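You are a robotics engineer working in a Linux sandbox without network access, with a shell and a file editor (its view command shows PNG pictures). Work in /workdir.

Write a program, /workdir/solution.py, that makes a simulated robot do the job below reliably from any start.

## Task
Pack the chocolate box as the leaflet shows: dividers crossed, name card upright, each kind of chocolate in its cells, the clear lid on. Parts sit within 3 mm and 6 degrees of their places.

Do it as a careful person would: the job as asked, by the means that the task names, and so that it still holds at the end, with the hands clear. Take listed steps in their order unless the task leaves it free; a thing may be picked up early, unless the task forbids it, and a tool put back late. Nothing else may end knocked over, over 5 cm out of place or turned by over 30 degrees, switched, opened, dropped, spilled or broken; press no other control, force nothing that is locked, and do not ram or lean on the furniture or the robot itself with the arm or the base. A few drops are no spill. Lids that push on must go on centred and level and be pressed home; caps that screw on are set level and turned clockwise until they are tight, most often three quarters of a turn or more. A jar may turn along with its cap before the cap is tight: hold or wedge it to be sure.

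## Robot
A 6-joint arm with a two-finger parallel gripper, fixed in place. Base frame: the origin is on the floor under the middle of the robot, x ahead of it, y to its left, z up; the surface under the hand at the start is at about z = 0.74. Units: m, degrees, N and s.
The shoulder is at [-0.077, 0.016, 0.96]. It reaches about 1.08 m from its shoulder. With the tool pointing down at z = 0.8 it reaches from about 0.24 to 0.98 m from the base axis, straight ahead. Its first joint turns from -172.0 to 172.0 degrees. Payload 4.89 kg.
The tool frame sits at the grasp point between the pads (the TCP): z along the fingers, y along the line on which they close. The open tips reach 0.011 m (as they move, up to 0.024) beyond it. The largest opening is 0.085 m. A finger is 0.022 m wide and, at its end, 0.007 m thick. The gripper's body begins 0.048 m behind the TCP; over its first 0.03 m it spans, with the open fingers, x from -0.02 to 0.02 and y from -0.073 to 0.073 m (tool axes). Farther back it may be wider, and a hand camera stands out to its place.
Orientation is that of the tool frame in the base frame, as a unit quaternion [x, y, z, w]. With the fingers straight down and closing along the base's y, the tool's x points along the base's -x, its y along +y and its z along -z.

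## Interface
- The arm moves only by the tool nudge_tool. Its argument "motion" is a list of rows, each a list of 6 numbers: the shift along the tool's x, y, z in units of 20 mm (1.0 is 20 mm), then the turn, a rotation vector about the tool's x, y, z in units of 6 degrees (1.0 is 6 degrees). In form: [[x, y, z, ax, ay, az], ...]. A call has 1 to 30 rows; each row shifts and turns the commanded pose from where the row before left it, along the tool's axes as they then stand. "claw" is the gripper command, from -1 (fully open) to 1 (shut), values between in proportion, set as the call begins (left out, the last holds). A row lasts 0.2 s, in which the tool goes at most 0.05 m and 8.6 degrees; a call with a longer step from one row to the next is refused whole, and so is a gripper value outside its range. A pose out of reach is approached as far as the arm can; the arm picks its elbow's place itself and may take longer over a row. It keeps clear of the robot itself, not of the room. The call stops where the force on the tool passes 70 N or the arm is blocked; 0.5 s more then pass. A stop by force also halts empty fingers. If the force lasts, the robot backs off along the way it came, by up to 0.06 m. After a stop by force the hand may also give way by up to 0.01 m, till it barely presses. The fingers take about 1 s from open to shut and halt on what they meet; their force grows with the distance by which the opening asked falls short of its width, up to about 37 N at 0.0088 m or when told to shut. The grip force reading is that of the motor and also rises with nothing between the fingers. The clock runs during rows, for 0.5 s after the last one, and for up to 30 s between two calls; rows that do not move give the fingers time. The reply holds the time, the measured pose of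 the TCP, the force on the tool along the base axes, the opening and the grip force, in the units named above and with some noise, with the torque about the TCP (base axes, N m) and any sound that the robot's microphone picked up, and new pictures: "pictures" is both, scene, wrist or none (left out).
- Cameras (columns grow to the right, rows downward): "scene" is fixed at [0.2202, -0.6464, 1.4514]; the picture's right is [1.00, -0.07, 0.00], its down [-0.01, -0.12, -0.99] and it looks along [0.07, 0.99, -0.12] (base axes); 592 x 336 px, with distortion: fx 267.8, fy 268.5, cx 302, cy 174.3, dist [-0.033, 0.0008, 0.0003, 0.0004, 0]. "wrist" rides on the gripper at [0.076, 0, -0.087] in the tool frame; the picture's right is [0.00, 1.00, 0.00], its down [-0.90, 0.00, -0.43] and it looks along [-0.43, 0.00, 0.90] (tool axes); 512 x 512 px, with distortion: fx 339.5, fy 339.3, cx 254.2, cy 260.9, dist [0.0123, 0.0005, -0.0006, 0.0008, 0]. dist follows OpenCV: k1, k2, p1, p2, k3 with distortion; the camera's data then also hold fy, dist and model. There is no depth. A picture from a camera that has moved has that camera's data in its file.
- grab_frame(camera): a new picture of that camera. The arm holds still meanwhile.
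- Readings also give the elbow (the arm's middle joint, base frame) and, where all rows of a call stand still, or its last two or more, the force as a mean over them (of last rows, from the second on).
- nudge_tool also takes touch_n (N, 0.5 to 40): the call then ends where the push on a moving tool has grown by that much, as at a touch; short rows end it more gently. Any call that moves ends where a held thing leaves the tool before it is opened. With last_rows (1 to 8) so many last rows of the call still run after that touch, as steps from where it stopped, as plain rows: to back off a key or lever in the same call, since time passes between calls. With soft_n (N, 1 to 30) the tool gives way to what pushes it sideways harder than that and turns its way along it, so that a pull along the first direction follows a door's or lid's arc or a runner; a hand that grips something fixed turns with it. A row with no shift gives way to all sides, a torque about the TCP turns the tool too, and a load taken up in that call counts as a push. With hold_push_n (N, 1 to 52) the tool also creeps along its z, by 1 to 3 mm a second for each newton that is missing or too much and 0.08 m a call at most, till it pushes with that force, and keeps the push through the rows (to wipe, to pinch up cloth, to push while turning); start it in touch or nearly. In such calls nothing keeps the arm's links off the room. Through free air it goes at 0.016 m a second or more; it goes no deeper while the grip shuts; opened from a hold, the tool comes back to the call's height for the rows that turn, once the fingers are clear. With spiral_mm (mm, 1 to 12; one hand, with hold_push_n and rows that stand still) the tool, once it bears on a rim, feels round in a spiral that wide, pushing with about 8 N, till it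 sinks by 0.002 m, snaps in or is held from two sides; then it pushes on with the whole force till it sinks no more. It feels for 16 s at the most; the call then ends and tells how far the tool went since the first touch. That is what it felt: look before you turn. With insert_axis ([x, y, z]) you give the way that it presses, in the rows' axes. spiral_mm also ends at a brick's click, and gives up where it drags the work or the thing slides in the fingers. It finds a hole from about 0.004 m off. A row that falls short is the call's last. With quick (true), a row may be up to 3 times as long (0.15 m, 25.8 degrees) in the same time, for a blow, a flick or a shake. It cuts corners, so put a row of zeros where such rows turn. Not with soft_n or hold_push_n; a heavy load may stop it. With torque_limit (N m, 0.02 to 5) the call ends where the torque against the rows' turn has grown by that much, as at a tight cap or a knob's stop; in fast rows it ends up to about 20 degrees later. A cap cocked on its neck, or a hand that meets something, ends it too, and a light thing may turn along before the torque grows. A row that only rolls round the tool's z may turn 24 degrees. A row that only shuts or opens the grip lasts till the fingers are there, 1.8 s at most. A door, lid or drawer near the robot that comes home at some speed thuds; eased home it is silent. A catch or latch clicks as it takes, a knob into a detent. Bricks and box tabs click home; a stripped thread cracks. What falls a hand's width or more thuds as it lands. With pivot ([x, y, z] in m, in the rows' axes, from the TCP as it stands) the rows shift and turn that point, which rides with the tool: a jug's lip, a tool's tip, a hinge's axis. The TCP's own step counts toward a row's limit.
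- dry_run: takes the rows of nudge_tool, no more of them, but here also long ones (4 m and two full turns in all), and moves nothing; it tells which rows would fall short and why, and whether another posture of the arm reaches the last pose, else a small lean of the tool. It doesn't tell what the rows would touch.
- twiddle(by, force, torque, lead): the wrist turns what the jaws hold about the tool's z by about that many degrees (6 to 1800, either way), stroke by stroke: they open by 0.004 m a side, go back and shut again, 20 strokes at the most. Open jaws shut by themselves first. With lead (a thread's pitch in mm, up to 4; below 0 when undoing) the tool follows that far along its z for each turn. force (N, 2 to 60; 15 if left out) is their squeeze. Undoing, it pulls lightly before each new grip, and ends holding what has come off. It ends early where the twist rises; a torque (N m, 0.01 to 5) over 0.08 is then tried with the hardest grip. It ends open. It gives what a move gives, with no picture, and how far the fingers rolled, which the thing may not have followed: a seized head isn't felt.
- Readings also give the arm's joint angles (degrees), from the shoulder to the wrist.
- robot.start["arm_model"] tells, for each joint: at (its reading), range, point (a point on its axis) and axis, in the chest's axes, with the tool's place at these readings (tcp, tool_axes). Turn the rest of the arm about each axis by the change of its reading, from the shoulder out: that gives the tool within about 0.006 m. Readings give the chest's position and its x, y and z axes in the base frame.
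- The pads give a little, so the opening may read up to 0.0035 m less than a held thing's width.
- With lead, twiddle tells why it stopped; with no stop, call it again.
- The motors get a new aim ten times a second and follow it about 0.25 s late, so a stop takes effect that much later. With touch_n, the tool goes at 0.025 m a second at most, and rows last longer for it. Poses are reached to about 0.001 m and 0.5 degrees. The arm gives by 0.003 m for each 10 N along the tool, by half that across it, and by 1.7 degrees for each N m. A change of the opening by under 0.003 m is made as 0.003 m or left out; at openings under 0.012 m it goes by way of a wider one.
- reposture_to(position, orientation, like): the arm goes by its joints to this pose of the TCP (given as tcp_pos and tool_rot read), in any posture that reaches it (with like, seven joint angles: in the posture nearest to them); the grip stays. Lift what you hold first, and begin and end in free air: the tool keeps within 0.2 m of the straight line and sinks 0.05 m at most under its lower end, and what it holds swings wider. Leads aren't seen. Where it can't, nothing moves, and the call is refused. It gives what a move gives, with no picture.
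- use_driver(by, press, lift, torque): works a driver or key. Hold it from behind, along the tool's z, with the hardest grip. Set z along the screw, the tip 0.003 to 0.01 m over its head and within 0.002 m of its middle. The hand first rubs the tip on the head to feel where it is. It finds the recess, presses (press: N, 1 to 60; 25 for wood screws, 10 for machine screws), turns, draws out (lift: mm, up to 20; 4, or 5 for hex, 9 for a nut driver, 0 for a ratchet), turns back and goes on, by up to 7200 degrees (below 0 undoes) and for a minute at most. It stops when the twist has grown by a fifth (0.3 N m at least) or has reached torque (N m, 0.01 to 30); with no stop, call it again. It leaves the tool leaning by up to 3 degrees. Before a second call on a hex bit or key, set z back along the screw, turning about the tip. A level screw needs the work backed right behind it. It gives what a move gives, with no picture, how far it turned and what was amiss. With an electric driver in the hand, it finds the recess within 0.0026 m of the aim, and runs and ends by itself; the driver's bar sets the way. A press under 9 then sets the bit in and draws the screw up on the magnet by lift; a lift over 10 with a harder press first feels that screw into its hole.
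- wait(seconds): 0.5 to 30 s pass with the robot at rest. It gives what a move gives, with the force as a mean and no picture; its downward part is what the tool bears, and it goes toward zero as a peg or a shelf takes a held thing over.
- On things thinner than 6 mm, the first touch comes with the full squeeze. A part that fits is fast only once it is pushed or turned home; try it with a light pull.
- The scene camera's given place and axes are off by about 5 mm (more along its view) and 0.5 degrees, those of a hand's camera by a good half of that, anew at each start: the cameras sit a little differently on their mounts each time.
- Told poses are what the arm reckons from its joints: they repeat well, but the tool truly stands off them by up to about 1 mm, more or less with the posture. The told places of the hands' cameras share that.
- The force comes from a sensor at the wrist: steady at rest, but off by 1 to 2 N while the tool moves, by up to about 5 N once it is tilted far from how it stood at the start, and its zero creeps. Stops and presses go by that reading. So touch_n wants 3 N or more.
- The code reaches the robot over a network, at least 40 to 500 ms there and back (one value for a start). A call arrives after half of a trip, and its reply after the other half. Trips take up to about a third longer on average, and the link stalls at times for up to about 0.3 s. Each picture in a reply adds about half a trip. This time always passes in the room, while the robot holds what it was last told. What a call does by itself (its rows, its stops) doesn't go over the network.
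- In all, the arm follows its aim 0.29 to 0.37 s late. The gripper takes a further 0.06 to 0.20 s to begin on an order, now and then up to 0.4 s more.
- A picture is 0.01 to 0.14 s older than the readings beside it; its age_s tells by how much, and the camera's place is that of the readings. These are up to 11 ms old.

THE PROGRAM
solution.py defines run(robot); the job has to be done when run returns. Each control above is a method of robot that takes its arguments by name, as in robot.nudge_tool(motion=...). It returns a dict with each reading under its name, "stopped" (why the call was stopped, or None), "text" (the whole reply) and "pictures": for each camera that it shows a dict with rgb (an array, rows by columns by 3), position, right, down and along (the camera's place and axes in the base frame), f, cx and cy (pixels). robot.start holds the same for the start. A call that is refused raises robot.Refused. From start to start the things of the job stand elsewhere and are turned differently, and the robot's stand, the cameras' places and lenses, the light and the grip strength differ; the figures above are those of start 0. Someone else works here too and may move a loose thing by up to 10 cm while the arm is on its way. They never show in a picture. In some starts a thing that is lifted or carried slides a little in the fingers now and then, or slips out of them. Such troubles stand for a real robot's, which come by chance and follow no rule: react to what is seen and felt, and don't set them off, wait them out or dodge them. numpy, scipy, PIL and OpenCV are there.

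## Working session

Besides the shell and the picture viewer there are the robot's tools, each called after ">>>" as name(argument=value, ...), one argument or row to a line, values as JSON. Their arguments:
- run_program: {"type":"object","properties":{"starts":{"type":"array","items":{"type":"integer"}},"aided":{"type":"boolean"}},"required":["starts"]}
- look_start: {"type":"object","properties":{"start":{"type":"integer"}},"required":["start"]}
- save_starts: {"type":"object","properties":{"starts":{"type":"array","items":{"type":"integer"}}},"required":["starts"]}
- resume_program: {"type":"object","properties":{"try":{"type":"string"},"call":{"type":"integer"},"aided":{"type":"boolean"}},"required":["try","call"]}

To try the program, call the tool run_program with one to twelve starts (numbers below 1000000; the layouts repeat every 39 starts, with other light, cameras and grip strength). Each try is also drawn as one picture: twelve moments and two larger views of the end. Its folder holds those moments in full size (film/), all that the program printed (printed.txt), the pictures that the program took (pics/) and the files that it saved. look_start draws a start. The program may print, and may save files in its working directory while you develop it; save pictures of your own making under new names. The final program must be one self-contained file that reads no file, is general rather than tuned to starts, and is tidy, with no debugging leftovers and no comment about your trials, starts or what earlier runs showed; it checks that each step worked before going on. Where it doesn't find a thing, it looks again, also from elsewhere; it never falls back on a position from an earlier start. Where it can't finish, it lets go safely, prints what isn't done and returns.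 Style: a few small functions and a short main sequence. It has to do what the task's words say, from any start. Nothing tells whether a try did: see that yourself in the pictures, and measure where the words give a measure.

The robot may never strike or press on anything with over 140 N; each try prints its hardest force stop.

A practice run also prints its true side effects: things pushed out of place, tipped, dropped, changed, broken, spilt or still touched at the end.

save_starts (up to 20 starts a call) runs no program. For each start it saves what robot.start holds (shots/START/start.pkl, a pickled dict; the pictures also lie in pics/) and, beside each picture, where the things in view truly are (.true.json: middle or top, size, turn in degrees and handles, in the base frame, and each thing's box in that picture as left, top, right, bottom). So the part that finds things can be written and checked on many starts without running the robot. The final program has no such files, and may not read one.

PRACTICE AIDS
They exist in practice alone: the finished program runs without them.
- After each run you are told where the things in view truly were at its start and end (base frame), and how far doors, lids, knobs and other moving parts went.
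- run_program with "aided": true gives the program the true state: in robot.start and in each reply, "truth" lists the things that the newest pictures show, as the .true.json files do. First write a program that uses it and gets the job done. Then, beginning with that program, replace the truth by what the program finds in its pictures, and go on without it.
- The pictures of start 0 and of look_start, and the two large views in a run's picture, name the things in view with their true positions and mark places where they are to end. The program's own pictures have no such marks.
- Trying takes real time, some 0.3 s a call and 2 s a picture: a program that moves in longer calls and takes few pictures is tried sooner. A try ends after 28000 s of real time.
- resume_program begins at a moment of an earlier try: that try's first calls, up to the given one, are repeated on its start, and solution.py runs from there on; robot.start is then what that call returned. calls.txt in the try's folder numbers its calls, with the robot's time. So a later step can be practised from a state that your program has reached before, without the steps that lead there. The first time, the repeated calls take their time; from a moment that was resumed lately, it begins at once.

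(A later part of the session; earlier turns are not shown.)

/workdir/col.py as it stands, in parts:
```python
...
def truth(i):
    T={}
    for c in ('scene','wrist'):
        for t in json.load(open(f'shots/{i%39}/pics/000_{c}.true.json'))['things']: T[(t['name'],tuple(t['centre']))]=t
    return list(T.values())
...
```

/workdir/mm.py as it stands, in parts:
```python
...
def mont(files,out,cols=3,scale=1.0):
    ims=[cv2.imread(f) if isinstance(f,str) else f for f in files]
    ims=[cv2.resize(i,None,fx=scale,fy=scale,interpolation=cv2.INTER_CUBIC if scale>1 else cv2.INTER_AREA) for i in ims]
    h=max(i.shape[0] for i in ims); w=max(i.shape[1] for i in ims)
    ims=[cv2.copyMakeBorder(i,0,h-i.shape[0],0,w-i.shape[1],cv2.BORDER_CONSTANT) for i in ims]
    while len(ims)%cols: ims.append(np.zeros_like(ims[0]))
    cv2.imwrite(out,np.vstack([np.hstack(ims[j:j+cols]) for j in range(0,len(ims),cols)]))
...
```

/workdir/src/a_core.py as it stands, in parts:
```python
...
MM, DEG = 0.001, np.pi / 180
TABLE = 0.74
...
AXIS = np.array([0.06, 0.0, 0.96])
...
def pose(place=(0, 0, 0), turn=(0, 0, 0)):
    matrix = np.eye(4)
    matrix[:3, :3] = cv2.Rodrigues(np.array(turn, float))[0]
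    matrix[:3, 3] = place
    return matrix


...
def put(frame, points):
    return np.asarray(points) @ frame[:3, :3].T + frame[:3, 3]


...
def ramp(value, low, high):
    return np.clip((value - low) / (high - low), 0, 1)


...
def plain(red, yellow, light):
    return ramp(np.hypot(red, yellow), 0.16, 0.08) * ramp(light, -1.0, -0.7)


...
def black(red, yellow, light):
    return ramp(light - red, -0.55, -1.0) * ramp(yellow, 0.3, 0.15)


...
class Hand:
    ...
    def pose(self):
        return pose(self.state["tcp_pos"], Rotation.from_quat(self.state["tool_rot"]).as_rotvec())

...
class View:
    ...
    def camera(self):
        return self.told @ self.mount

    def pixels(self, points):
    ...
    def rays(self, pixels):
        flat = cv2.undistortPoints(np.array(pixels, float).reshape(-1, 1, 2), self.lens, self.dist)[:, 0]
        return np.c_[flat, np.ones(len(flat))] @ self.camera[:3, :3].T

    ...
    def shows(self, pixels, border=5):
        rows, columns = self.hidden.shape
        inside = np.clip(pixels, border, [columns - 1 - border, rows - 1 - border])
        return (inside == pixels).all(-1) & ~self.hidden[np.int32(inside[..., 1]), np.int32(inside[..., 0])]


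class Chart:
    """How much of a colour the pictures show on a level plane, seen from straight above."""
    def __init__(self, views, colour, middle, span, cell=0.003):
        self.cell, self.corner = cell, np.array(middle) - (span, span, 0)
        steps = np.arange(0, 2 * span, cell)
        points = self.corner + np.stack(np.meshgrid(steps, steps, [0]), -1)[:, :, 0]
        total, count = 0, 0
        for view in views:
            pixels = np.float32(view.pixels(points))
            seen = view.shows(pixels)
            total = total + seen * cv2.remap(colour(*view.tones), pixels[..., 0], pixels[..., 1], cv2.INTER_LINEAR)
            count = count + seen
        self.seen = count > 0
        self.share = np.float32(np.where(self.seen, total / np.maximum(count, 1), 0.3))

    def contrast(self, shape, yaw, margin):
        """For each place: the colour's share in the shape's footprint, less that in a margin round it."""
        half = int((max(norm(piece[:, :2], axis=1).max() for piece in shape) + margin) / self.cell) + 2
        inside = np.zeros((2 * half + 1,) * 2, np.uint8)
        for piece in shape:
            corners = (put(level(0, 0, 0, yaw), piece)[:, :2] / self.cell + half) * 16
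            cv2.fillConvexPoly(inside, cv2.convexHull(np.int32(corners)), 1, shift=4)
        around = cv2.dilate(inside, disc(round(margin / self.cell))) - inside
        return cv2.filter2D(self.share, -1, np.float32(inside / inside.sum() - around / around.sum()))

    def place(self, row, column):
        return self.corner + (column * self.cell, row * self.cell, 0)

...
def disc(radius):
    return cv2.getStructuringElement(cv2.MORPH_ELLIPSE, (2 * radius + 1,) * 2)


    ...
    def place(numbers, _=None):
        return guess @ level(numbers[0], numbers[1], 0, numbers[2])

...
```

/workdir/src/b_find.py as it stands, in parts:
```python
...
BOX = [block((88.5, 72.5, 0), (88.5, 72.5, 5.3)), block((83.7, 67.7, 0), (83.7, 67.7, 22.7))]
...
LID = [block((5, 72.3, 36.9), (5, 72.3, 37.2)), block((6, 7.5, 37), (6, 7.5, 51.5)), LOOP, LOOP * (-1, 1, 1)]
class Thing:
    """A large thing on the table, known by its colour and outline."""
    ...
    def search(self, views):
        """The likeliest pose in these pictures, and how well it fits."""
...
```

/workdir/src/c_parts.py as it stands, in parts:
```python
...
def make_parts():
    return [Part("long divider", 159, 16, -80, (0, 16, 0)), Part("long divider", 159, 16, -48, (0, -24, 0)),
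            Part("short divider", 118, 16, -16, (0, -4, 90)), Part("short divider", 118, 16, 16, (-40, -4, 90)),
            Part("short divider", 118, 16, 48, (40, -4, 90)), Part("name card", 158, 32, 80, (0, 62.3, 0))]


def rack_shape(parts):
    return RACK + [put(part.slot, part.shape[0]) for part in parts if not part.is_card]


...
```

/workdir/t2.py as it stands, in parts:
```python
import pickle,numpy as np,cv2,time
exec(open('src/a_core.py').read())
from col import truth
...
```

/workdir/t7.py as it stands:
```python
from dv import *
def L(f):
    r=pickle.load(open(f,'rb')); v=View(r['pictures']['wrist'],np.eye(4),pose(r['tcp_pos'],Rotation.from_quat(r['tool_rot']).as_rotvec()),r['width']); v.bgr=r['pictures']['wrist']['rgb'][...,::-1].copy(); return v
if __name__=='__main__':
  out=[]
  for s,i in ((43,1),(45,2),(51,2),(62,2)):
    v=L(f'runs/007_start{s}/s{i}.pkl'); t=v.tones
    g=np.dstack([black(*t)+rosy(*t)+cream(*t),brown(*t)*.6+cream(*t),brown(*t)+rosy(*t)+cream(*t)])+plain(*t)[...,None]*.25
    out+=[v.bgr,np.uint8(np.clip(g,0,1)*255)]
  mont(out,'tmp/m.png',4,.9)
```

View /workdir/tmp/m.png

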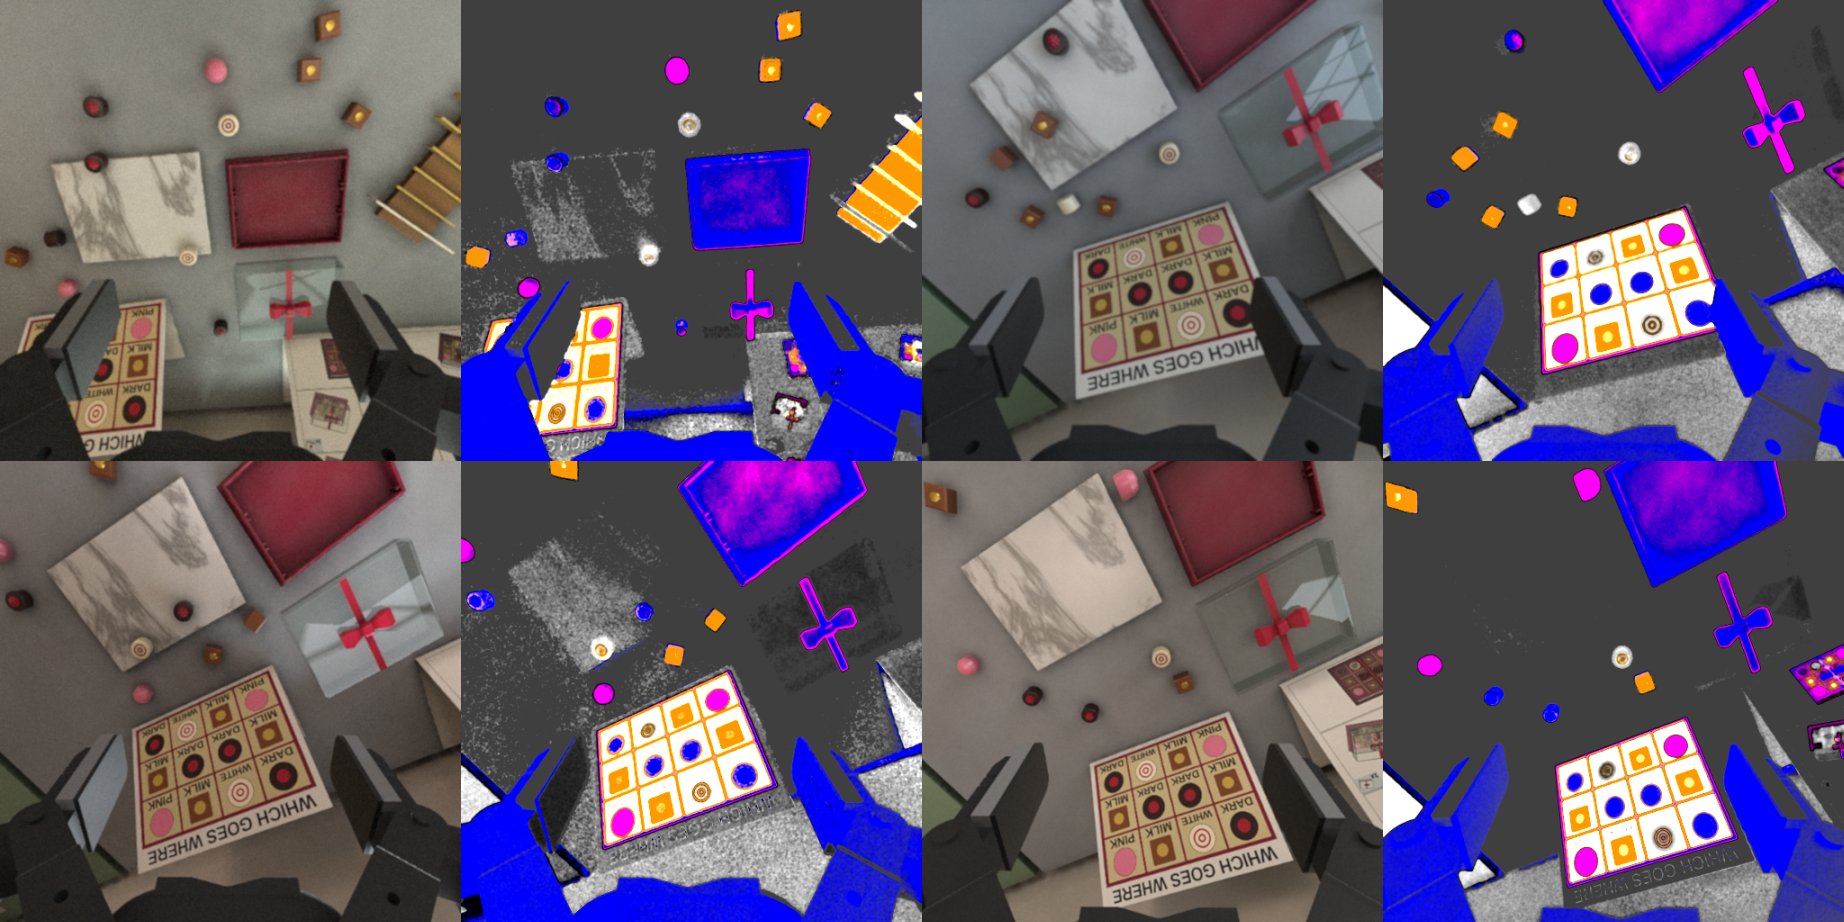

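```bash
cd /workdir && python - <<'EOF'
s=open('src/a_core.py').read()
s=s.replace('''            seen = view.shows(pixels)
            total = total + seen * cv2.remap(colour(*view.tones), pixels[..., 0], pixels[..., 1], cv2.INTER_LINEAR)
            count = count + seen
        self.seen = count > 0
        self.share = np.float32(np.where(self.seen, total / np.maximum(count, 1), 0.3))
''','''            rays = points - view.camera[:3, 3]
            weight = view.shows(pixels) * (rays[..., 2] / norm(rays, axis=2)) ** 10
            total = total + weight * cv2.remap(colour(*view.tones), pixels[..., 0], pixels[..., 1], cv2.INTER_LINEAR)
            count = count + weight
        self.share = np.float32(np.where(count > 0, total / np.maximum(count, 1e-12), 0.3))
''')
s=s.replace('''    def contrast(self, shape, yaw, margin):
        """For each place: the colour's share in the shape's footprint, less that in a margin round it."""''','''    def around(self, inner, outer):
        """For each place: the colour's share in a ring round it."""
        ring = disc(round(outer / self.cell))
        hole = round(inner / self.cell)
        ring = ring - np.pad(disc(hole), len(ring) // 2 - hole) * (hole > 0)
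        return cv2.filter2D(self.share, -1, np.float32(ring / ring.sum()))

    def contrast(self, shape, yaw, margin):
        """For each place: the colour's share in the shape's footprint, less that in a margin round it."""''')
s=s.replace("ramp(np.hypot(red, yellow), 0.16, 0.08)","ramp(np.hypot(red, yellow), 0.22, 0.13)")
s=s.replace("ramp(light, -1.0, -0.7)","ramp(light, -1.1, -0.8)")
open('src/a_core.py','w').write(s)
EOF
cat > src/d_sweets.py <<'EOF'
# ---------------------------------------------------------------- chocolates

class Kind:
    def __init__(self, name, colour):
        self.name, self.colour = name, colour


KINDS = {"dark": Kind("dark", black), "milk": Kind("milk", brown), "pink": Kind("pink", rosy), "white": Kind("white", cream)}


def covers(thing, place, half_sides):
    return thing.pose is not None and (np.abs(put(inv(thing.pose), place)[:2]) < np.array(half_sides) * MM).all()


def spot_chocolates(views, middle, span):
    """Small patches of a chocolate's colour on a plain ground: (score, kind, place), the clearest first."""
    middle = np.r_[middle[:2], TABLE + 0.017]
    ground = Chart(views, plain, middle, span, 0.002).around(0.02, 0.032)
    spots = []
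    for kind in KINDS.values():
        chart = Chart(views, kind.colour, middle, span, 0.002)
        score = (chart.around(0, 0.012) - chart.around(0.02, 0.028)) * ramp(ground, 0.25, 0.5)
        for row, column in np.argwhere((score > 0.3) & (score == cv2.dilate(score, disc(9)))):
            spots.append((score[row, column], kind, chart.place(row, column)))
    kept = []
    for spot in sorted(spots, key=lambda each: -each[0]):
        if all(norm(spot[2] - other[2]) > 0.02 for other in kept):
            kept.append(spot)
    return kept
EOF
cat > t8.py <<'EOF'
from t7 import *
from collections import Counter
for s in (40,42,43,45,51,56,58,59,62,63,67,72):
    vs=[L(f'runs/007_start{s}/s{i}.pkl') for i in range(5)]; T=truth(s); t=time.time()
    S=spot_chocolates(vs,np.array(T[0]['centre']),.62); C=[x for x in T if 'chocolate' in x['name'] and 'box' not in x['name']]
    o=[]; used=set()
    for sc,k,p in S:
        d=[norm(p[:2]-x['centre'][:2]) for x in C]; j=int(np.argmin(d))
        if d[j]<.02: used.add(j); o.append(f"{k.name[0]}{sc:.2f}"+('' if C[j]['name'][0]==k.name[0] else '!!')+(f'({d[j]*1000:.0f})' if d[j]>.008 else ''))
        else: o.append(f"[{k.name[0]}{sc:.2f} {p[0]:.2f},{p[1]:.2f}]")
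    print(s,dict(Counter(k.name[0] for _,k,_ in S)),' '.join(o),'MISSED',[C[j]['name'] for j in range(len(C)) if j not in used and min(norm(np.array(C[j]['centre'])-C[u]['centre']) for u in used)>.005],round(time.time()-t,1))
EOF
python t8.py
```

```text
40 {'d': 29, 'p': 9, 'm': 8, 'w': 32} d0.98 [p0.97 0.95,-0.09] m0.96 p0.95 m0.88 m0.80 m0.76 [w0.74 0.93,0.01] [d0.72 1.27,0.11] [d0.71 1.11,0.49] [d0.68 1.27,0.19] [w0.68 0.87,0.52] [w0.68 0.59,-0.08] d0.64 [w0.61 1.01,-0.12] [d0.60 0.60,0.29] [d0.59 0.75,0.29] d0.58 [d0.58 0.75,0.17] [w0.57 1.01,0.09] [d0.55 1.27,0.16] [p0.54 1.05,0.23] [w0.53 0.42,0.28] [m0.53 0.69,0.52] [m0.52 0.69,0.45] [d0.52 0.60,0.17] [d0.51 1.10,0.28] [d0.51 1.27,-0.20] [d0.50 1.15,0.36] d0.50 [w0.50 0.42,0.33] [p0.49 0.93,0.23] [d0.49 0.99,0.26] [p0.49 0.95,0.23] [w0.48 1.25,0.06] [d0.48 1.12,0.54] [w0.44 1.30,-0.37] [w0.43 0.43,-0.24] [w0.43 1.27,0.41] [d0.42 0.84,-0.39] [w0.42 0.69,0.42] [w0.42 0.55,-0.39] [m0.41 1.25,0.44] [w0.41 0.51,-0.39] [w0.41 1.23,0.27] [p0.41 1.15,0.29] [w0.40 0.42,0.61] [d0.40 1.27,-0.30] [d0.40 0.63,-0.39] [w0.40 1.28,0.44] [w0.39 0.70,0.55] [w0.39 1.25,0.31] [p0.39 1.22,0.39] [p0.38 1.10,0.34] [d0.38 0.88,-0.39] [w0.37 0.42,0.37] [w0.36 0.74,0.55] [w0.36 0.42,-0.33] [p0.36 1.16,0.48] [m0.36 1.17,0.55] [d0.36 1.27,-0.34] [d0.36 0.73,-0.39] [w0.36 1.21,0.54] [w0.36 1.30,-0.31] [d0.35 1.00,-0.39] [w0.35 1.30,-0.20] [w0.35 1.23,-0.14] [w0.35 0.86,0.44] [w0.34 1.30,-0.27] [d0.34 1.18,-0.39] [d0.34 1.07,-0.39] [d0.34 1.05,-0.39] [d0.33 0.93,-0.39] [w0.33 1.30,-0.23] [d0.33 0.99,0.21] [w0.32 0.80,0.53] [w0.31 0.73,0.41] [w0.31 0.77,0.53] MISSED [] 3.2
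42 {'p': 14, 'm': 11, 'd': 18, 'w': 25} [p1.00 0.70,0.21] p1.00 m0.99 m0.99 d0.78 [m0.68 0.63,1.11] d0.67 [d0.66 0.90,0.70] [d0.66 0.40,0.94] [d0.62 0.59,1.14] [w0.60 0.62,0.19] [w0.59 0.85,0.43] [p0.59 0.71,0.98] d0.59 [w0.57 0.98,0.56] [d0.57 0.77,0.83] [d0.53 0.72,0.86] [m0.53 0.14,0.56] [d0.52 0.84,0.76] [m0.51 0.10,0.61] [d0.50 0.67,1.07] [w0.50 0.67,0.54] [d0.50 0.31,0.53] [w0.49 0.42,0.28] [w0.49 0.53,0.96] [d0.49 0.39,0.61] [d0.48 0.50,0.51] [w0.48 0.70,0.84] [m0.47 0.95,0.71] [d0.46 0.54,0.64] [m0.43 -0.00,1.00] m0.43 [w0.42 0.72,1.02] [m0.42 0.40,1.02] [d0.42 1.02,0.25] [w0.41 0.44,0.99] [p0.40 0.56,0.82] [w0.38 0.16,0.54] [w0.38 0.56,1.07] [p0.38 0.43,1.11] [p0.37 0.51,0.82] [w0.37 0.42,1.03] [d0.37 0.38,0.98] [w0.36 0.65,0.95] [p0.36 0.49,0.61] [w0.36 0.19,0.71] [d0.35 0.55,0.78] [w0.35 0.27,0.67] [w0.35 0.93,0.60] [p0.35 0.49,1.08] [p0.35 0.68,0.95] [w0.35 0.23,0.72] [w0.35 0.61,0.85] [d0.35 0.41,0.42] [p0.34 0.44,0.97] [p0.34 0.42,1.14] [w0.33 0.78,0.48] [w0.33 0.63,0.99] [w0.33 0.19,0.56] [w0.33 0.08,0.64] [m0.33 0.60,0.99] [p0.33 0.49,0.99] [p0.32 0.51,0.67] [w0.32 0.72,0.65] [m0.32 0.25,0.65] [w0.32 0.17,0.69] [p0.31 0.58,0.98] [w0.30 0.14,0.67] MISSED ['dark chocolate', 'milk chocolate'] 2.9
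43 {'p': 14, 'm': 15, 'd': 27, 'w': 30} p1.00 [p0.98 0.82,-0.35] m0.97 m0.97 m0.93 m0.89 [d0.78 1.32,0.30] d0.73 [d0.73 1.26,0.31] d0.72 d0.72 [w0.72 1.13,0.03] [w0.69 0.58,-0.05] [w0.68 0.77,-0.13] [m0.68 1.26,0.27] [m0.62 0.84,0.65] [w0.61 1.09,-0.47] [w0.60 1.16,0.10] [d0.60 0.99,0.31] [w0.59 1.09,0.11] [m0.54 0.64,0.34] [d0.54 1.26,0.52] [d0.54 1.17,-0.31] [m0.53 0.60,0.28] [d0.53 0.76,0.10] [d0.52 1.17,0.04] [d0.52 1.32,0.40] [w0.52 0.90,-0.42] [d0.51 0.65,0.10] [d0.51 0.76,-0.05] [d0.50 1.17,-0.21] [d0.50 0.64,-0.05] [m0.50 1.19,0.34] [w0.50 1.21,0.46] [w0.48 1.27,0.18] [d0.48 0.89,0.01] [d0.48 1.17,-0.16] [d0.48 1.17,-0.26] [d0.46 1.27,0.21] [p0.46 1.32,0.16] [d0.46 1.22,0.48] [m0.45 1.04,0.37] [d0.45 1.17,-0.10] d0.45 [w0.45 0.82,0.65] [d0.44 1.17,-0.02] [p0.43 1.03,0.12] [d0.43 0.89,0.06] [m0.42 1.18,-0.29] [p0.41 0.83,0.03] [m0.40 0.88,-0.21] [w0.40 1.05,0.32] [w0.39 0.61,0.24] [m0.39 1.00,0.11] [w0.39 0.58,0.26] [p0.39 0.99,0.16] [w0.38 1.08,-0.29] [d0.38 1.17,-0.36] [w0.38 0.46,-0.59] [w0.37 1.07,0.36] [w0.37 0.66,0.36] [m0.37 0.71,0.19] [m0.37 1.27,0.15] [w0.36 1.11,0.25] [w0.36 1.18,0.19] [p0.36 1.22,0.29] [d0.35 1.16,-0.55] [w0.35 1.20,0.31] [w0.35 0.68,0.34] [p0.35 1.14,0.34] [w0.34 0.33,-0.35] [w0.34 0.75,0.27] [d0.34 1.00,0.37] [w0.34 0.77,0.24] [p0.34 1.12,0.29] [w0.33 1.19,0.10] [w0.32 0.73,0.29] [p0.32 1.18,0.41] [w0.32 0.70,0.31] [p0.32 1.18,0.24] [p0.32 1.03,0.31] [w0.31 1.07,-0.24] [p0.31 0.95,0.03] [w0.31 1.19,-0.11] [p0.30 1.12,0.41] [w0.30 0.73,0.18] MISSED [] 3.0
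45 {'p': 16, 'm': 9, 'w': 23, 'd': 37} p0.98 m0.98 m0.97 m0.96 [p0.96 0.47,0.48] m0.95 [w0.89 0.65,0.71] d0.87 [w0.78 0.48,0.72] [w0.68 0.47,0.84] [w0.67 0.68,0.80] [w0.65 0.82,0.99] [d0.64 0.06,1.14] d0.61 [d0.57 0.42,1.22] [d0.53 0.25,0.65] [w0.52 0.95,0.37] [d0.52 0.40,0.66] [d0.52 0.36,1.06] [d0.52 0.95,1.05] [m0.52 0.10,0.57] [d0.51 0.95,0.91] [p0.51 0.25,1.15] [d0.51 0.95,0.87] [w0.50 0.14,0.74] [p0.49 0.19,1.02] [d0.49 0.41,0.54] [d0.49 0.95,0.95] [m0.49 0.09,1.15] [m0.49 0.04,0.59] [d0.48 0.03,0.90] [d0.48 0.41,1.06] [w0.48 0.95,0.32] [w0.47 0.41,0.22] [d0.47 0.26,0.54] d0.47 [d0.46 0.95,0.83] [d0.46 0.31,1.07] [d0.46 0.95,0.61] [d0.45 0.95,0.78] [d0.45 0.48,1.05] [w0.45 0.09,0.75] [p0.44 0.20,0.90] [d0.44 0.95,0.52] [d0.44 0.95,0.67] [m0.44 0.08,1.06] [d0.43 0.95,0.44] [w0.43 0.18,1.15] [p0.43 0.06,1.21] [p0.41 0.15,1.03] [d0.41 0.20,0.95] [w0.40 0.32,1.04] [p0.40 0.21,1.20] [d0.40 0.95,0.48] [d0.40 0.34,0.79] [m0.39 0.04,0.92] [d0.39 0.95,1.02] [d0.38 0.95,1.15] [d0.38 0.15,1.15] [w0.38 0.17,1.08] [d0.38 0.03,1.07] [d0.37 0.95,0.57] d0.37 [d0.37 0.30,0.79] [d0.37 0.95,0.71] [w0.37 0.06,0.73] [d0.36 0.87,1.22] [p0.36 0.16,1.22] [d0.36 0.16,0.71] [w0.36 0.06,1.08] [w0.36 0.13,0.57] [w0.36 0.04,0.66] [w0.36 0.14,0.60] [p0.35 0.07,1.01] [w0.35 0.66,0.22] [w0.35 0.05,0.70] [w0.35 0.57,0.22] [p0.34 0.36,1.20] [p0.34 0.31,0.85] [p0.33 0.32,1.22] [p0.33 0.02,1.22] [w0.33 0.50,0.22] [w0.32 0.62,0.22] [p0.32 0.26,0.95] [p0.31 0.31,0.73] MISSED [] 3.0
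51 {'m': 9, 'p': 10, 'd': 28, 'w': 20} m0.99 p0.98(9) [p0.97 0.69,0.52] m0.95 m0.93 m0.88(9) d0.88 d0.83 d0.80 [m0.68 -0.00,1.21] [w0.68 0.47,0.43] [d0.66 0.40,1.27] [w0.66 0.82,1.04] [w0.60 0.48,0.85] [d0.59 -0.04,1.21] [d0.57 0.68,1.27] [d0.57 0.34,1.10] [d0.55 0.37,0.72] [m0.53 0.08,0.49] [d0.53 0.12,1.00] [d0.52 0.23,0.70] [d0.52 0.38,1.10] [d0.51 0.45,1.10] [d0.50 0.31,0.84] [w0.50 0.37,0.27] [m0.49 0.13,0.52] [w0.48 0.69,0.84] [w0.47 0.09,1.21] [d0.47 0.31,1.11] [w0.47 0.50,1.06] [d0.46 0.18,0.94] [w0.46 0.60,0.71] d0.46 [p0.46 0.15,1.21] [d0.45 0.26,1.11] [d0.45 0.88,1.17] [d0.43 0.06,1.24] [d0.43 0.25,0.58] [p0.42 0.06,1.09] [p0.41 0.18,1.00] [p0.41 0.10,1.08] [d0.39 0.46,1.18] [p0.38 0.12,0.95] [w0.38 -0.03,1.15] [w0.38 0.16,0.54] [p0.36 -0.01,1.07] [w0.36 0.20,1.12] [w0.36 0.25,0.99] [w0.35 0.32,1.18] [w0.35 0.42,1.24] [d0.35 0.82,1.19] [m0.35 0.12,1.21] [d0.35 0.93,1.09] [d0.35 0.93,1.19] [w0.35 0.07,0.68] [d0.34 0.40,0.61] [w0.33 -0.01,0.64] [w0.33 0.14,0.57] [m0.32 -0.01,1.12] [w0.32 0.25,1.05] [w0.32 0.12,1.14] [d0.31 0.05,1.21] [d0.31 0.80,1.22] [d0.31 0.28,1.21] [p0.30 0.13,1.12] [w0.30 0.25,1.09] [p0.30 0.32,0.78] MISSED [] 3.0
56 {'p': 7, 'm': 7, 'd': 21, 'w': 21} [p1.00 0.59,0.22] p0.98 m0.98 m0.97 m0.96 m0.95 d0.90 d0.76 [d0.76 0.53,0.95] [w0.62 0.81,0.61] d0.60 [d0.58 1.02,0.71] [w0.58 0.81,0.94] [w0.56 0.98,0.39] [w0.55 0.47,0.05] [d0.54 0.53,0.41] [d0.54 0.48,0.51] [d0.53 0.98,0.75] [m0.52 0.26,0.63] d0.52 [m0.52 0.29,0.58] [d0.51 0.62,0.68] [d0.50 0.92,0.80] [d0.50 0.40,0.34] [d0.49 0.36,0.45] [w0.49 0.40,0.73] [d0.49 0.73,0.87] [d0.48 0.65,0.66] [d0.48 0.68,0.80] [w0.47 0.73,0.37] [w0.47 0.58,1.00] [w0.47 0.65,-0.12] [d0.47 0.50,0.99] [w0.42 0.84,0.55] [w0.42 0.79,-0.12] [d0.41 0.53,1.03] [w0.39 0.83,0.85] [p0.39 0.74,0.96] [w0.39 0.44,0.66] [d0.37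 0.57,0.97] [m0.37 0.13,0.98] [p0.36 0.67,0.96] [p0.35 0.72,1.00] [w0.34 0.53,-0.01] [p0.34 0.64,0.84] [w0.33 0.34,0.57] [w0.33 0.56,1.04] [d0.32 0.65,1.05] [w0.32 0.57,-0.05] [w0.31 0.31,0.69] [w0.31 0.31,0.55] [w0.31 0.78,0.79] [p0.31 0.65,0.99] [w0.30 0.34,0.70] [d0.30 0.67,0.71] [w0.30 0.28,0.68] MISSED [] 3.0
58 {'p': 14, 'm': 10, 'd': 21, 'w': 26} p1.00 p0.99 [m0.98 0.77,0.64] m0.98 m0.96 d0.96 d0.95 d0.95 m0.89 [w0.76 0.77,0.74] [w0.70 0.58,0.87] [d0.69 0.16,1.22] [m0.68 0.20,1.22] [d0.68 0.39,0.84] [d0.66 0.50,1.12] [d0.66 0.54,1.11] [p0.65 0.32,1.27] [p0.62 0.35,1.22] [w0.59 0.58,0.63] [p0.58 0.28,1.08] [p0.57 0.16,1.27] [d0.56 0.30,0.70] [d0.56 0.45,0.72] [p0.56 0.27,0.95] [w0.55 0.91,0.27] [p0.54 0.11,1.10] [w0.53 0.91,1.19] [m0.53 0.19,0.44] [m0.53 0.25,0.46] [p0.53 0.16,1.08] [d0.53 0.46,0.60] [p0.50 0.24,1.10] [m0.50 0.17,1.12] [m0.49 0.11,1.15] [d0.49 0.25,1.22] [w0.48 0.29,1.22] [d0.46 0.11,0.94] [d0.46 0.31,0.59] [p0.46 0.04,1.14] [w0.46 0.79,0.92] [w0.43 0.11,1.00] [w0.43 0.42,1.10] [d0.43 0.44,1.27] [w0.42 0.26,1.14] [w0.42 0.27,0.48] [w0.40 0.99,0.35] [w0.40 0.59,1.10] [w0.40 0.99,0.41] [w0.40 0.38,0.26] [p0.40 0.13,0.99] d0.39 [w0.39 0.16,1.15] [m0.39 0.32,1.22] [w0.39 0.99,0.31] [w0.38 0.12,0.60] [d0.38 0.99,1.10] [d0.38 0.05,1.23] [p0.36 0.23,1.12] [p0.36 0.31,1.12] [d0.35 0.39,1.11] [w0.35 0.66,0.26] [w0.35 0.56,0.26] [w0.34 0.08,1.02] [w0.34 0.18,0.62] [w0.34 0.26,0.51] [w0.32 0.46,0.26] [w0.31 0.61,0.26] [d0.31 0.37,0.90] [d0.31 0.33,0.94] [d0.30 0.28,1.00] [w0.30 0.71,0.27] MISSED [] 3.0
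59 {'p': 8, 'm': 7, 'd': 26, 'w': 16} p0.99 [p0.99 0.84,0.23] m0.96 m0.95 m0.92(9) m0.92 d0.83 [w0.82 0.90,0.50] [w0.63 0.52,0.65] [d0.63 1.01,0.86] d0.63 [w0.60 0.59,0.61] [w0.58 0.98,0.42] d0.58 [d0.57 0.47,0.25] d0.56 [d0.56 0.74,0.76] [d0.54 0.76,0.68] [d0.54 1.11,0.72] [d0.53 1.11,0.59] [m0.52 0.45,0.50] [d0.51 0.56,0.33] [d0.50 0.65,0.23] [m0.50 0.50,0.47] [d0.49 0.57,0.14] [d0.49 1.07,0.64] [d0.49 1.18,0.72] [d0.48 1.04,0.67] [d0.48 1.18,-0.02] [d0.46 1.14,-0.06] [w0.46 0.85,0.13] [d0.44 1.10,-0.10] [d0.43 1.07,-0.13] [d0.41 1.01,-0.19] [d0.40 1.03,-0.17] [w0.40 0.87,0.83] [d0.40 0.53,0.82] [p0.39 0.77,0.83] [w0.39 0.46,0.06] [w0.39 0.53,0.46] [d0.39 1.01,0.70] [m0.38 0.90,0.82] [w0.37 0.42,0.52] [p0.36 0.63,0.46] [d0.36 0.96,0.75] [w0.36 0.92,0.82] [d0.36 0.68,0.42] [p0.35 0.80,0.73] [w0.35 0.43,0.55] [w0.35 0.55,0.49] [p0.34 0.70,0.44] [p0.34 0.72,0.71] [p0.33 0.72,0.38] [w0.33 0.60,-0.08] [w0.30 0.66,-0.16] [w0.30 0.91,0.86] [w0.30 0.46,0.57] MISSED [] 2.8
62 {'p': 15, 'm': 11, 'd': 17, 'w': 24} p0.99(9) p0.98 [m0.97 0.47,0.85] d0.96 d0.94 m0.89 m0.87 m0.76 [w0.75 0.45,0.95] [d0.71 0.08,1.21] [m0.67 0.12,1.22] [d0.65 0.33,0.84] d0.64 [w0.62 0.48,0.80] [p0.60 0.21,1.08] [p0.59 0.23,1.28] [p0.58 0.39,1.28] [d0.58 0.42,1.11] [d0.57 0.44,1.11] [d0.57 0.38,0.72] [d0.57 0.23,0.72] d0.56 [p0.56 0.16,1.09] [w0.56 0.02,0.71] [w0.55 0.39,0.45] [w0.55 0.08,0.75] [p0.55 0.27,1.22] [w0.54 0.67,0.94] [m0.52 0.10,0.56] [p0.52 0.08,1.28] [d0.52 0.04,0.94] [w0.51 0.81,1.20] [m0.51 0.16,0.59] [d0.51 0.37,0.60] [p0.51 0.08,1.07] [p0.51 0.03,1.09] [d0.51 0.23,0.60] [d0.49 0.28,0.84] [p0.49 0.05,1.28] [m0.49 0.03,1.14] [d0.48 -0.03,1.22] [p0.48 -0.04,1.07] [d0.47 0.17,1.22] [w0.46 0.05,1.00] [m0.46 0.09,1.12] [w0.45 0.21,1.22] [w0.44 0.33,1.10] [w0.44 0.00,1.01] [p0.42 -0.03,1.13]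 [w0.41 0.09,1.14] [m0.41 0.24,1.22] [p0.40 0.20,0.95] [m0.39 -0.06,1.14] [w0.38 -0.06,1.21] [w0.37 0.37,0.27] [w0.37 0.18,0.61] [p0.36 0.06,0.98] [w0.34 0.05,1.16] [w0.34 0.68,0.27] [d0.33 0.01,0.94] [w0.32 0.07,0.55] [w0.32 0.04,0.65] [w0.31 0.17,0.64] [w0.31 0.22,1.15] [w0.31 0.25,1.08] [w0.30 0.56,0.27] [w0.30 0.59,0.27] MISSED [] 2.6
63 {'p': 14, 'm': 7, 'd': 22, 'w': 21} [p0.99 0.63,0.62] p0.99 m0.97 m0.96 m0.94 m0.92 d0.92 [d0.87 0.54,1.22] [d0.73 0.92,1.22] [d0.71 0.36,1.07] [w0.68 0.62,0.73] [w0.65 0.62,0.57] [d0.64 0.51,1.06] [p0.63 0.13,1.16] [d0.62 0.93,1.06] [d0.58 0.35,0.67] [w0.58 0.29,1.16] [d0.58 0.49,0.66] [d0.58 0.41,1.06] [d0.56 1.03,1.04] [d0.53 -0.01,0.85] [w0.52 0.24,1.20] [m0.51 0.14,0.54] [d0.51 0.97,1.06] [m0.51 0.20,0.51] [d0.51 0.61,1.06] [w0.51 0.25,0.92] [p0.50 0.23,1.16] d0.50 [w0.49 0.41,0.22] [p0.48 0.39,0.80] [d0.47 0.34,0.55] d0.47 [w0.47 0.20,0.69] [w0.47 0.59,0.83] [d0.45 0.14,0.87] [w0.45 0.26,0.67] [d0.44 0.20,0.81] [p0.44 0.20,0.86] [p0.44 0.29,1.12] [d0.43 1.03,0.98] [m0.43 0.92,1.14] d0.42 [p0.40 0.16,1.04] [w0.39 0.22,0.94] [p0.39 0.44,0.80] [p0.39 0.42,0.85] [p0.37 0.42,0.73] [p0.37 0.15,0.82] [p0.35 0.21,1.10] [d0.35 0.48,0.53] [w0.35 0.22,0.51] [w0.34 0.65,0.22] [p0.33 0.27,1.07] [w0.33 0.99,0.23] [w0.33 -0.02,0.90] [w0.32 0.24,0.54] [w0.32 0.17,0.67] [d0.31 -0.05,1.01] [w0.31 0.11,0.55] [w0.31 0.16,0.64] [w0.30 0.93,1.09] [w0.30 0.15,0.61] [w0.30 0.48,0.22] MISSED [] 2.6
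67 {'p': 14, 'm': 9, 'd': 24, 'w': 21} p1.00 [p0.99 0.71,0.72] m0.99 m0.98 m0.97 m0.96 d0.80 [w0.79 0.60,0.77] [w0.75 0.56,0.39] [m0.67 0.18,1.16] [d0.64 0.14,1.15] d0.63 [w0.60 0.56,0.83] [d0.57 0.35,0.66] [d0.56 0.51,1.07] [d0.56 0.49,0.67] [d0.53 0.35,0.54] [p0.53 0.34,1.16] [m0.53 0.23,0.47] [m0.52 0.16,0.48] [d0.50 0.24,1.16] [d0.50 0.50,0.56] [d0.49 0.34,0.89] d0.48 [d0.48 0.61,1.07] [p0.48 0.28,1.02] [p0.47 0.35,0.95] [m0.47 0.16,1.06] d0.46 [d0.46 0.28,0.95] [w0.46 0.41,0.22] [d0.45 0.45,1.07] [d0.44 0.41,0.79] [d0.44 0.43,0.79] [d0.43 1.04,1.04] [p0.43 0.30,1.22] [w0.43 0.20,0.65] [p0.43 0.23,1.04] [w0.43 0.40,1.03] [w0.41 0.77,0.83] [w0.41 0.27,0.64] [w0.41 0.41,1.04] [w0.41 0.28,1.16] [w0.41 1.04,0.30] [w0.41 0.16,1.09] [d0.41 1.04,0.93] [p0.40 0.28,0.90] [w0.40 0.26,0.47] [m0.38 0.31,1.16] [w0.38 0.38,1.06] [w0.37 0.27,0.50] [d0.37 1.04,0.85] [w0.37 0.90,1.09] [d0.35 0.06,0.91] [p0.35 0.27,1.23] [w0.35 0.14,0.53] [d0.35 1.04,0.96] [p0.35 0.43,1.23] [w0.33 0.18,0.62] [p0.32 0.41,0.85] [p0.32 0.16,1.02] [w0.32 1.04,0.37] [w0.32 0.16,0.56] [w0.31 0.55,0.91] [p0.31 0.46,1.21] [d0.31 1.04,0.47] [p0.31 0.31,1.06] [d0.30 1.04,1.00] MISSED [] 2.9
72 {'p': 5, 'm': 12, 'd': 23, 'w': 23} p0.98 [p0.96 0.45,0.59] m0.94 d0.93 m0.93 m0.84 d0.82 m0.79 [d0.75 0.12,1.14] [w0.72 0.73,0.62] [m0.69 0.16,1.15] [w0.64 0.46,0.87] [d0.62 0.08,0.89] d0.62 [w0.62 0.74,0.56] [d0.59 0.25,0.67] [w0.58 0.66,0.80] [w0.57 0.82,1.00] [d0.56 0.40,0.67] [w0.54 0.41,0.22] [d0.53 0.47,1.06] [d0.52 0.39,0.55] [d0.52 0.22,1.15] [d0.52 0.25,0.56] [d0.51 0.30,0.89] [d0.50 -0.03,1.19] [d0.50 0.08,1.07] [m0.49 0.10,0.53] [d0.49 0.01,1.15] [m0.49 0.15,0.56] [m0.49 0.13,1.06] d0.48 [w0.47 0.08,0.95] [w0.46 0.04,0.96] [w0.45 0.13,1.08] [w0.45 0.51,1.10] [w0.45 0.25,1.15] [d0.43 0.90,1.07] [d0.43 0.25,0.95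] [d0.42 0.36,1.07] [w0.42 0.02,0.68] [m0.42 0.28,1.16] [m0.41 0.09,0.70] [d0.41 0.34,0.79] [d0.41 0.04,0.90] [w0.40 -0.02,1.14] [d0.39 0.94,1.07] [m0.39 0.25,0.90] [w0.38 0.29,1.02] [w0.38 0.39,1.06] [d0.38 0.31,0.79] [p0.35 0.32,0.85] [w0.34 0.12,0.72] [w0.33 0.25,1.08] [w0.32 0.18,0.57] [w0.32 0.02,0.64] [w0.32 0.07,0.52] [m0.32 0.09,0.92] [w0.31 0.72,0.86] [p0.31 0.20,1.04] [w0.31 0.05,0.59] [w0.31 0.04,0.62] [p0.30 0.32,0.73] MISSED [] 2.4
```

```bash
cd /workdir && python - <<'EOF'
s=open('src/d_sweets.py').read()
s=s.replace('''        score = (chart.around(0, 0.012) - chart.around(0.02, 0.028)) * ramp(ground, 0.25, 0.5)
''','''        large = cv2.dilate(cv2.erode(cv2.blur(chart.share, (3, 3)), disc(11)), disc(18))
        score = (chart.around(0, 0.012) - np.maximum(chart.around(0.02, 0.028), large)) * ramp(ground, 0.3, 0.6)
''')
open('src/d_sweets.py','w').write(s)
s=open('src/a_core.py').read()
s=s.replace("ramp(light - red, -0.55, -1.0) * ramp(yellow, 0.3, 0.15)","ramp(light - red, -0.35, -0.75) * ramp(yellow, 0.32, 0.2)")
s=s.replace("weight = view.shows(pixels) * (rays[..., 2] / norm(rays, axis=2)) ** 10","weight = view.shows(pixels) * (rays[..., 2] / norm(rays, axis=2)) ** 10")
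open('src/a_core.py','w').write(s)
EOF
cat > t8.py <<'EOF'
from t7 import *
def report(s,S,T):
    C=[x for x in T if 'chocolate' in x['name'] and 'box' not in x['name']]; o=''
    for name,n in (('dark',4),('milk',4),('pink',2),('white',2)):
        o+=' | '+name[0]+' '
        for sc,k,p in [x for x in S if x[1].name==name][:n+2]:
            d=[norm(p[:2]-x['centre'][:2]) for x in C]; j=int(np.argmin(d))
            o+=f"{sc*100:.0f}"+(('*' if C[j]['name'][0]==name[0] else '!') if d[j]<.02 else '')+' '
    print(s,o)
if __name__=='__main__':
 for s in (40,42,43,45,51,56,58,59,62,63,67,72):
    vs=[L(f'runs/007_start{s}/s{i}.pkl') for i in range(5)]; T=truth(s)
    parts=make_parts(); box, rack, lid = Thing("box", BOX, crimson, .015), Thing("rack", rack_shape(parts), warm, .016), Thing("lid", LID, crimson, .04)
    for t in (box,rack,lid): t.pose,m=t.search(vs)
    S=[x for x in spot_chocolates(vs,box.pose[:3,3],.62) if norm(x[2][:2]-AXIS[:2])<1.08 and not(covers(box,x[2],(92,76)) or covers(rack,x[2],(85,105)) or covers(lid,x[2],(92,76)))]
    report(s,S,T)
EOF
python t8.py
```

```text
40  | d 98* 91* 82* 72* 70 50  | m 95* 88* 81* 76*  | p 97 96*  | w 74 69 45 43 
42  | d 93* 85* 77* 75 63 61  | m 99* 99* 43*  | p 100 100* 33 32  | w 60 49 49 48 
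43  | d 94* 86* 85* 82* 71 60  | m 98* 97* 92* 90* 48 40  | p 99* 98 32 31  | w 72 68 68 59 
45  | d 97* 89* 77* 72* 60 59  | m 98* 97* 96* 96* 35 30  | p 98* 95 46 41  | w 89 78 58 52 
51  | d 95* 94* 92* 74* 61 59  | m 99* 95* 92* 87*  | p 98* 97 35 34  | w 68 49 46 36 
56  | d 95* 88* 80* 73 73* 67  | m 97* 97* 96* 95*  | p 100 99*  | w 62 51 48 38 
58  | d 98* 98* 98* 72* 68 57  | m 98 98* 96* 89*  | p 100* 99* 55 51  | w 76 59 59 46 
59  | d 95* 86* 83* 75* 57 56  | m 96* 95* 92* 92*  | p 99 99*  | w 82 46 42 38 
62  | d 98* 98* 89* 84* 69 50  | m 97 89* 87* 77*  | p 99* 99* 50 40  | w 61 56 54 44 
63  | d 95* 81* 79* 69 66 61  | m 97* 96* 94* 92* 43  | p 99 99* 39 37  | w 68 66 36 35 
67  | d 91* 91* 81* 77* 56 56  | m 99* 98* 96* 95* 33  | p 100* 99 41 36  | w 79 75 45 36 
72  | d 98* 84* 80* 79* 69 62  | m 94* 92* 84* 79* 35  | p 98* 96  | w 73 61 46 46 
```

```bash
cd /workdir && cat > t9.py <<'EOF'
from t7 import *
def crop(vs,p,txt,size=110):
    ok=[v for v in vs if v.shows(v.pixels(p))] or vs
    v=min(ok,key=lambda v:norm(v.camera[:2,3]-p[:2])); c=v.pixels(p)
    im=cv2.resize(cv2.getRectSubPix(v.bgr,(56,56),tuple(map(float,c))),(size,size),interpolation=cv2.INTER_CUBIC); cv2.putText(im,txt,(2,12),0,.42,(0,255,0),1); return im
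if __name__=='__main__':
  out=[]
  for s in (40,42,43,45,51,56,58,59,62,63):
    vs=[L(f'runs/007_start{s}/s{i}.pkl') for i in range(5)]; T=truth(s)
    parts=make_parts(); box, rack, lid = Thing("box", BOX, crimson, .015), Thing("rack", rack_shape(parts), warm, .016), Thing("lid", LID, crimson, .04)
    for t in (box,rack,lid): t.pose,m=t.search(vs)
    S=[x for x in spot_chocolates(vs,box.pose[:3,3],.62) if norm(x[2][:2]-AXIS[:2])<1.08 and not(covers(box,x[2],(92,76)) or covers(rack,x[2],(85,105)) or covers(lid,x[2],(92,76)))]
    for name,a,b in (('dark',2,7),('white',0,5),('milk',2,4)):
        R=[crop(vs,p,f'{s} {name[0]}{sc*100:.0f}') for sc,k,p in [x for x in S if x[1].name==name][a:b]]
        out+=R+[np.zeros((110,110,3),np.uint8)]*(b-a-len(R))
    if s==42: miss=[crop(vs,np.array(t['centre']),t['name'][:4]) for t in T[7:]]
  mont(out+miss,'tmp/m.png',12,1)
EOF
python t9.py
```

```text
(no output)
```

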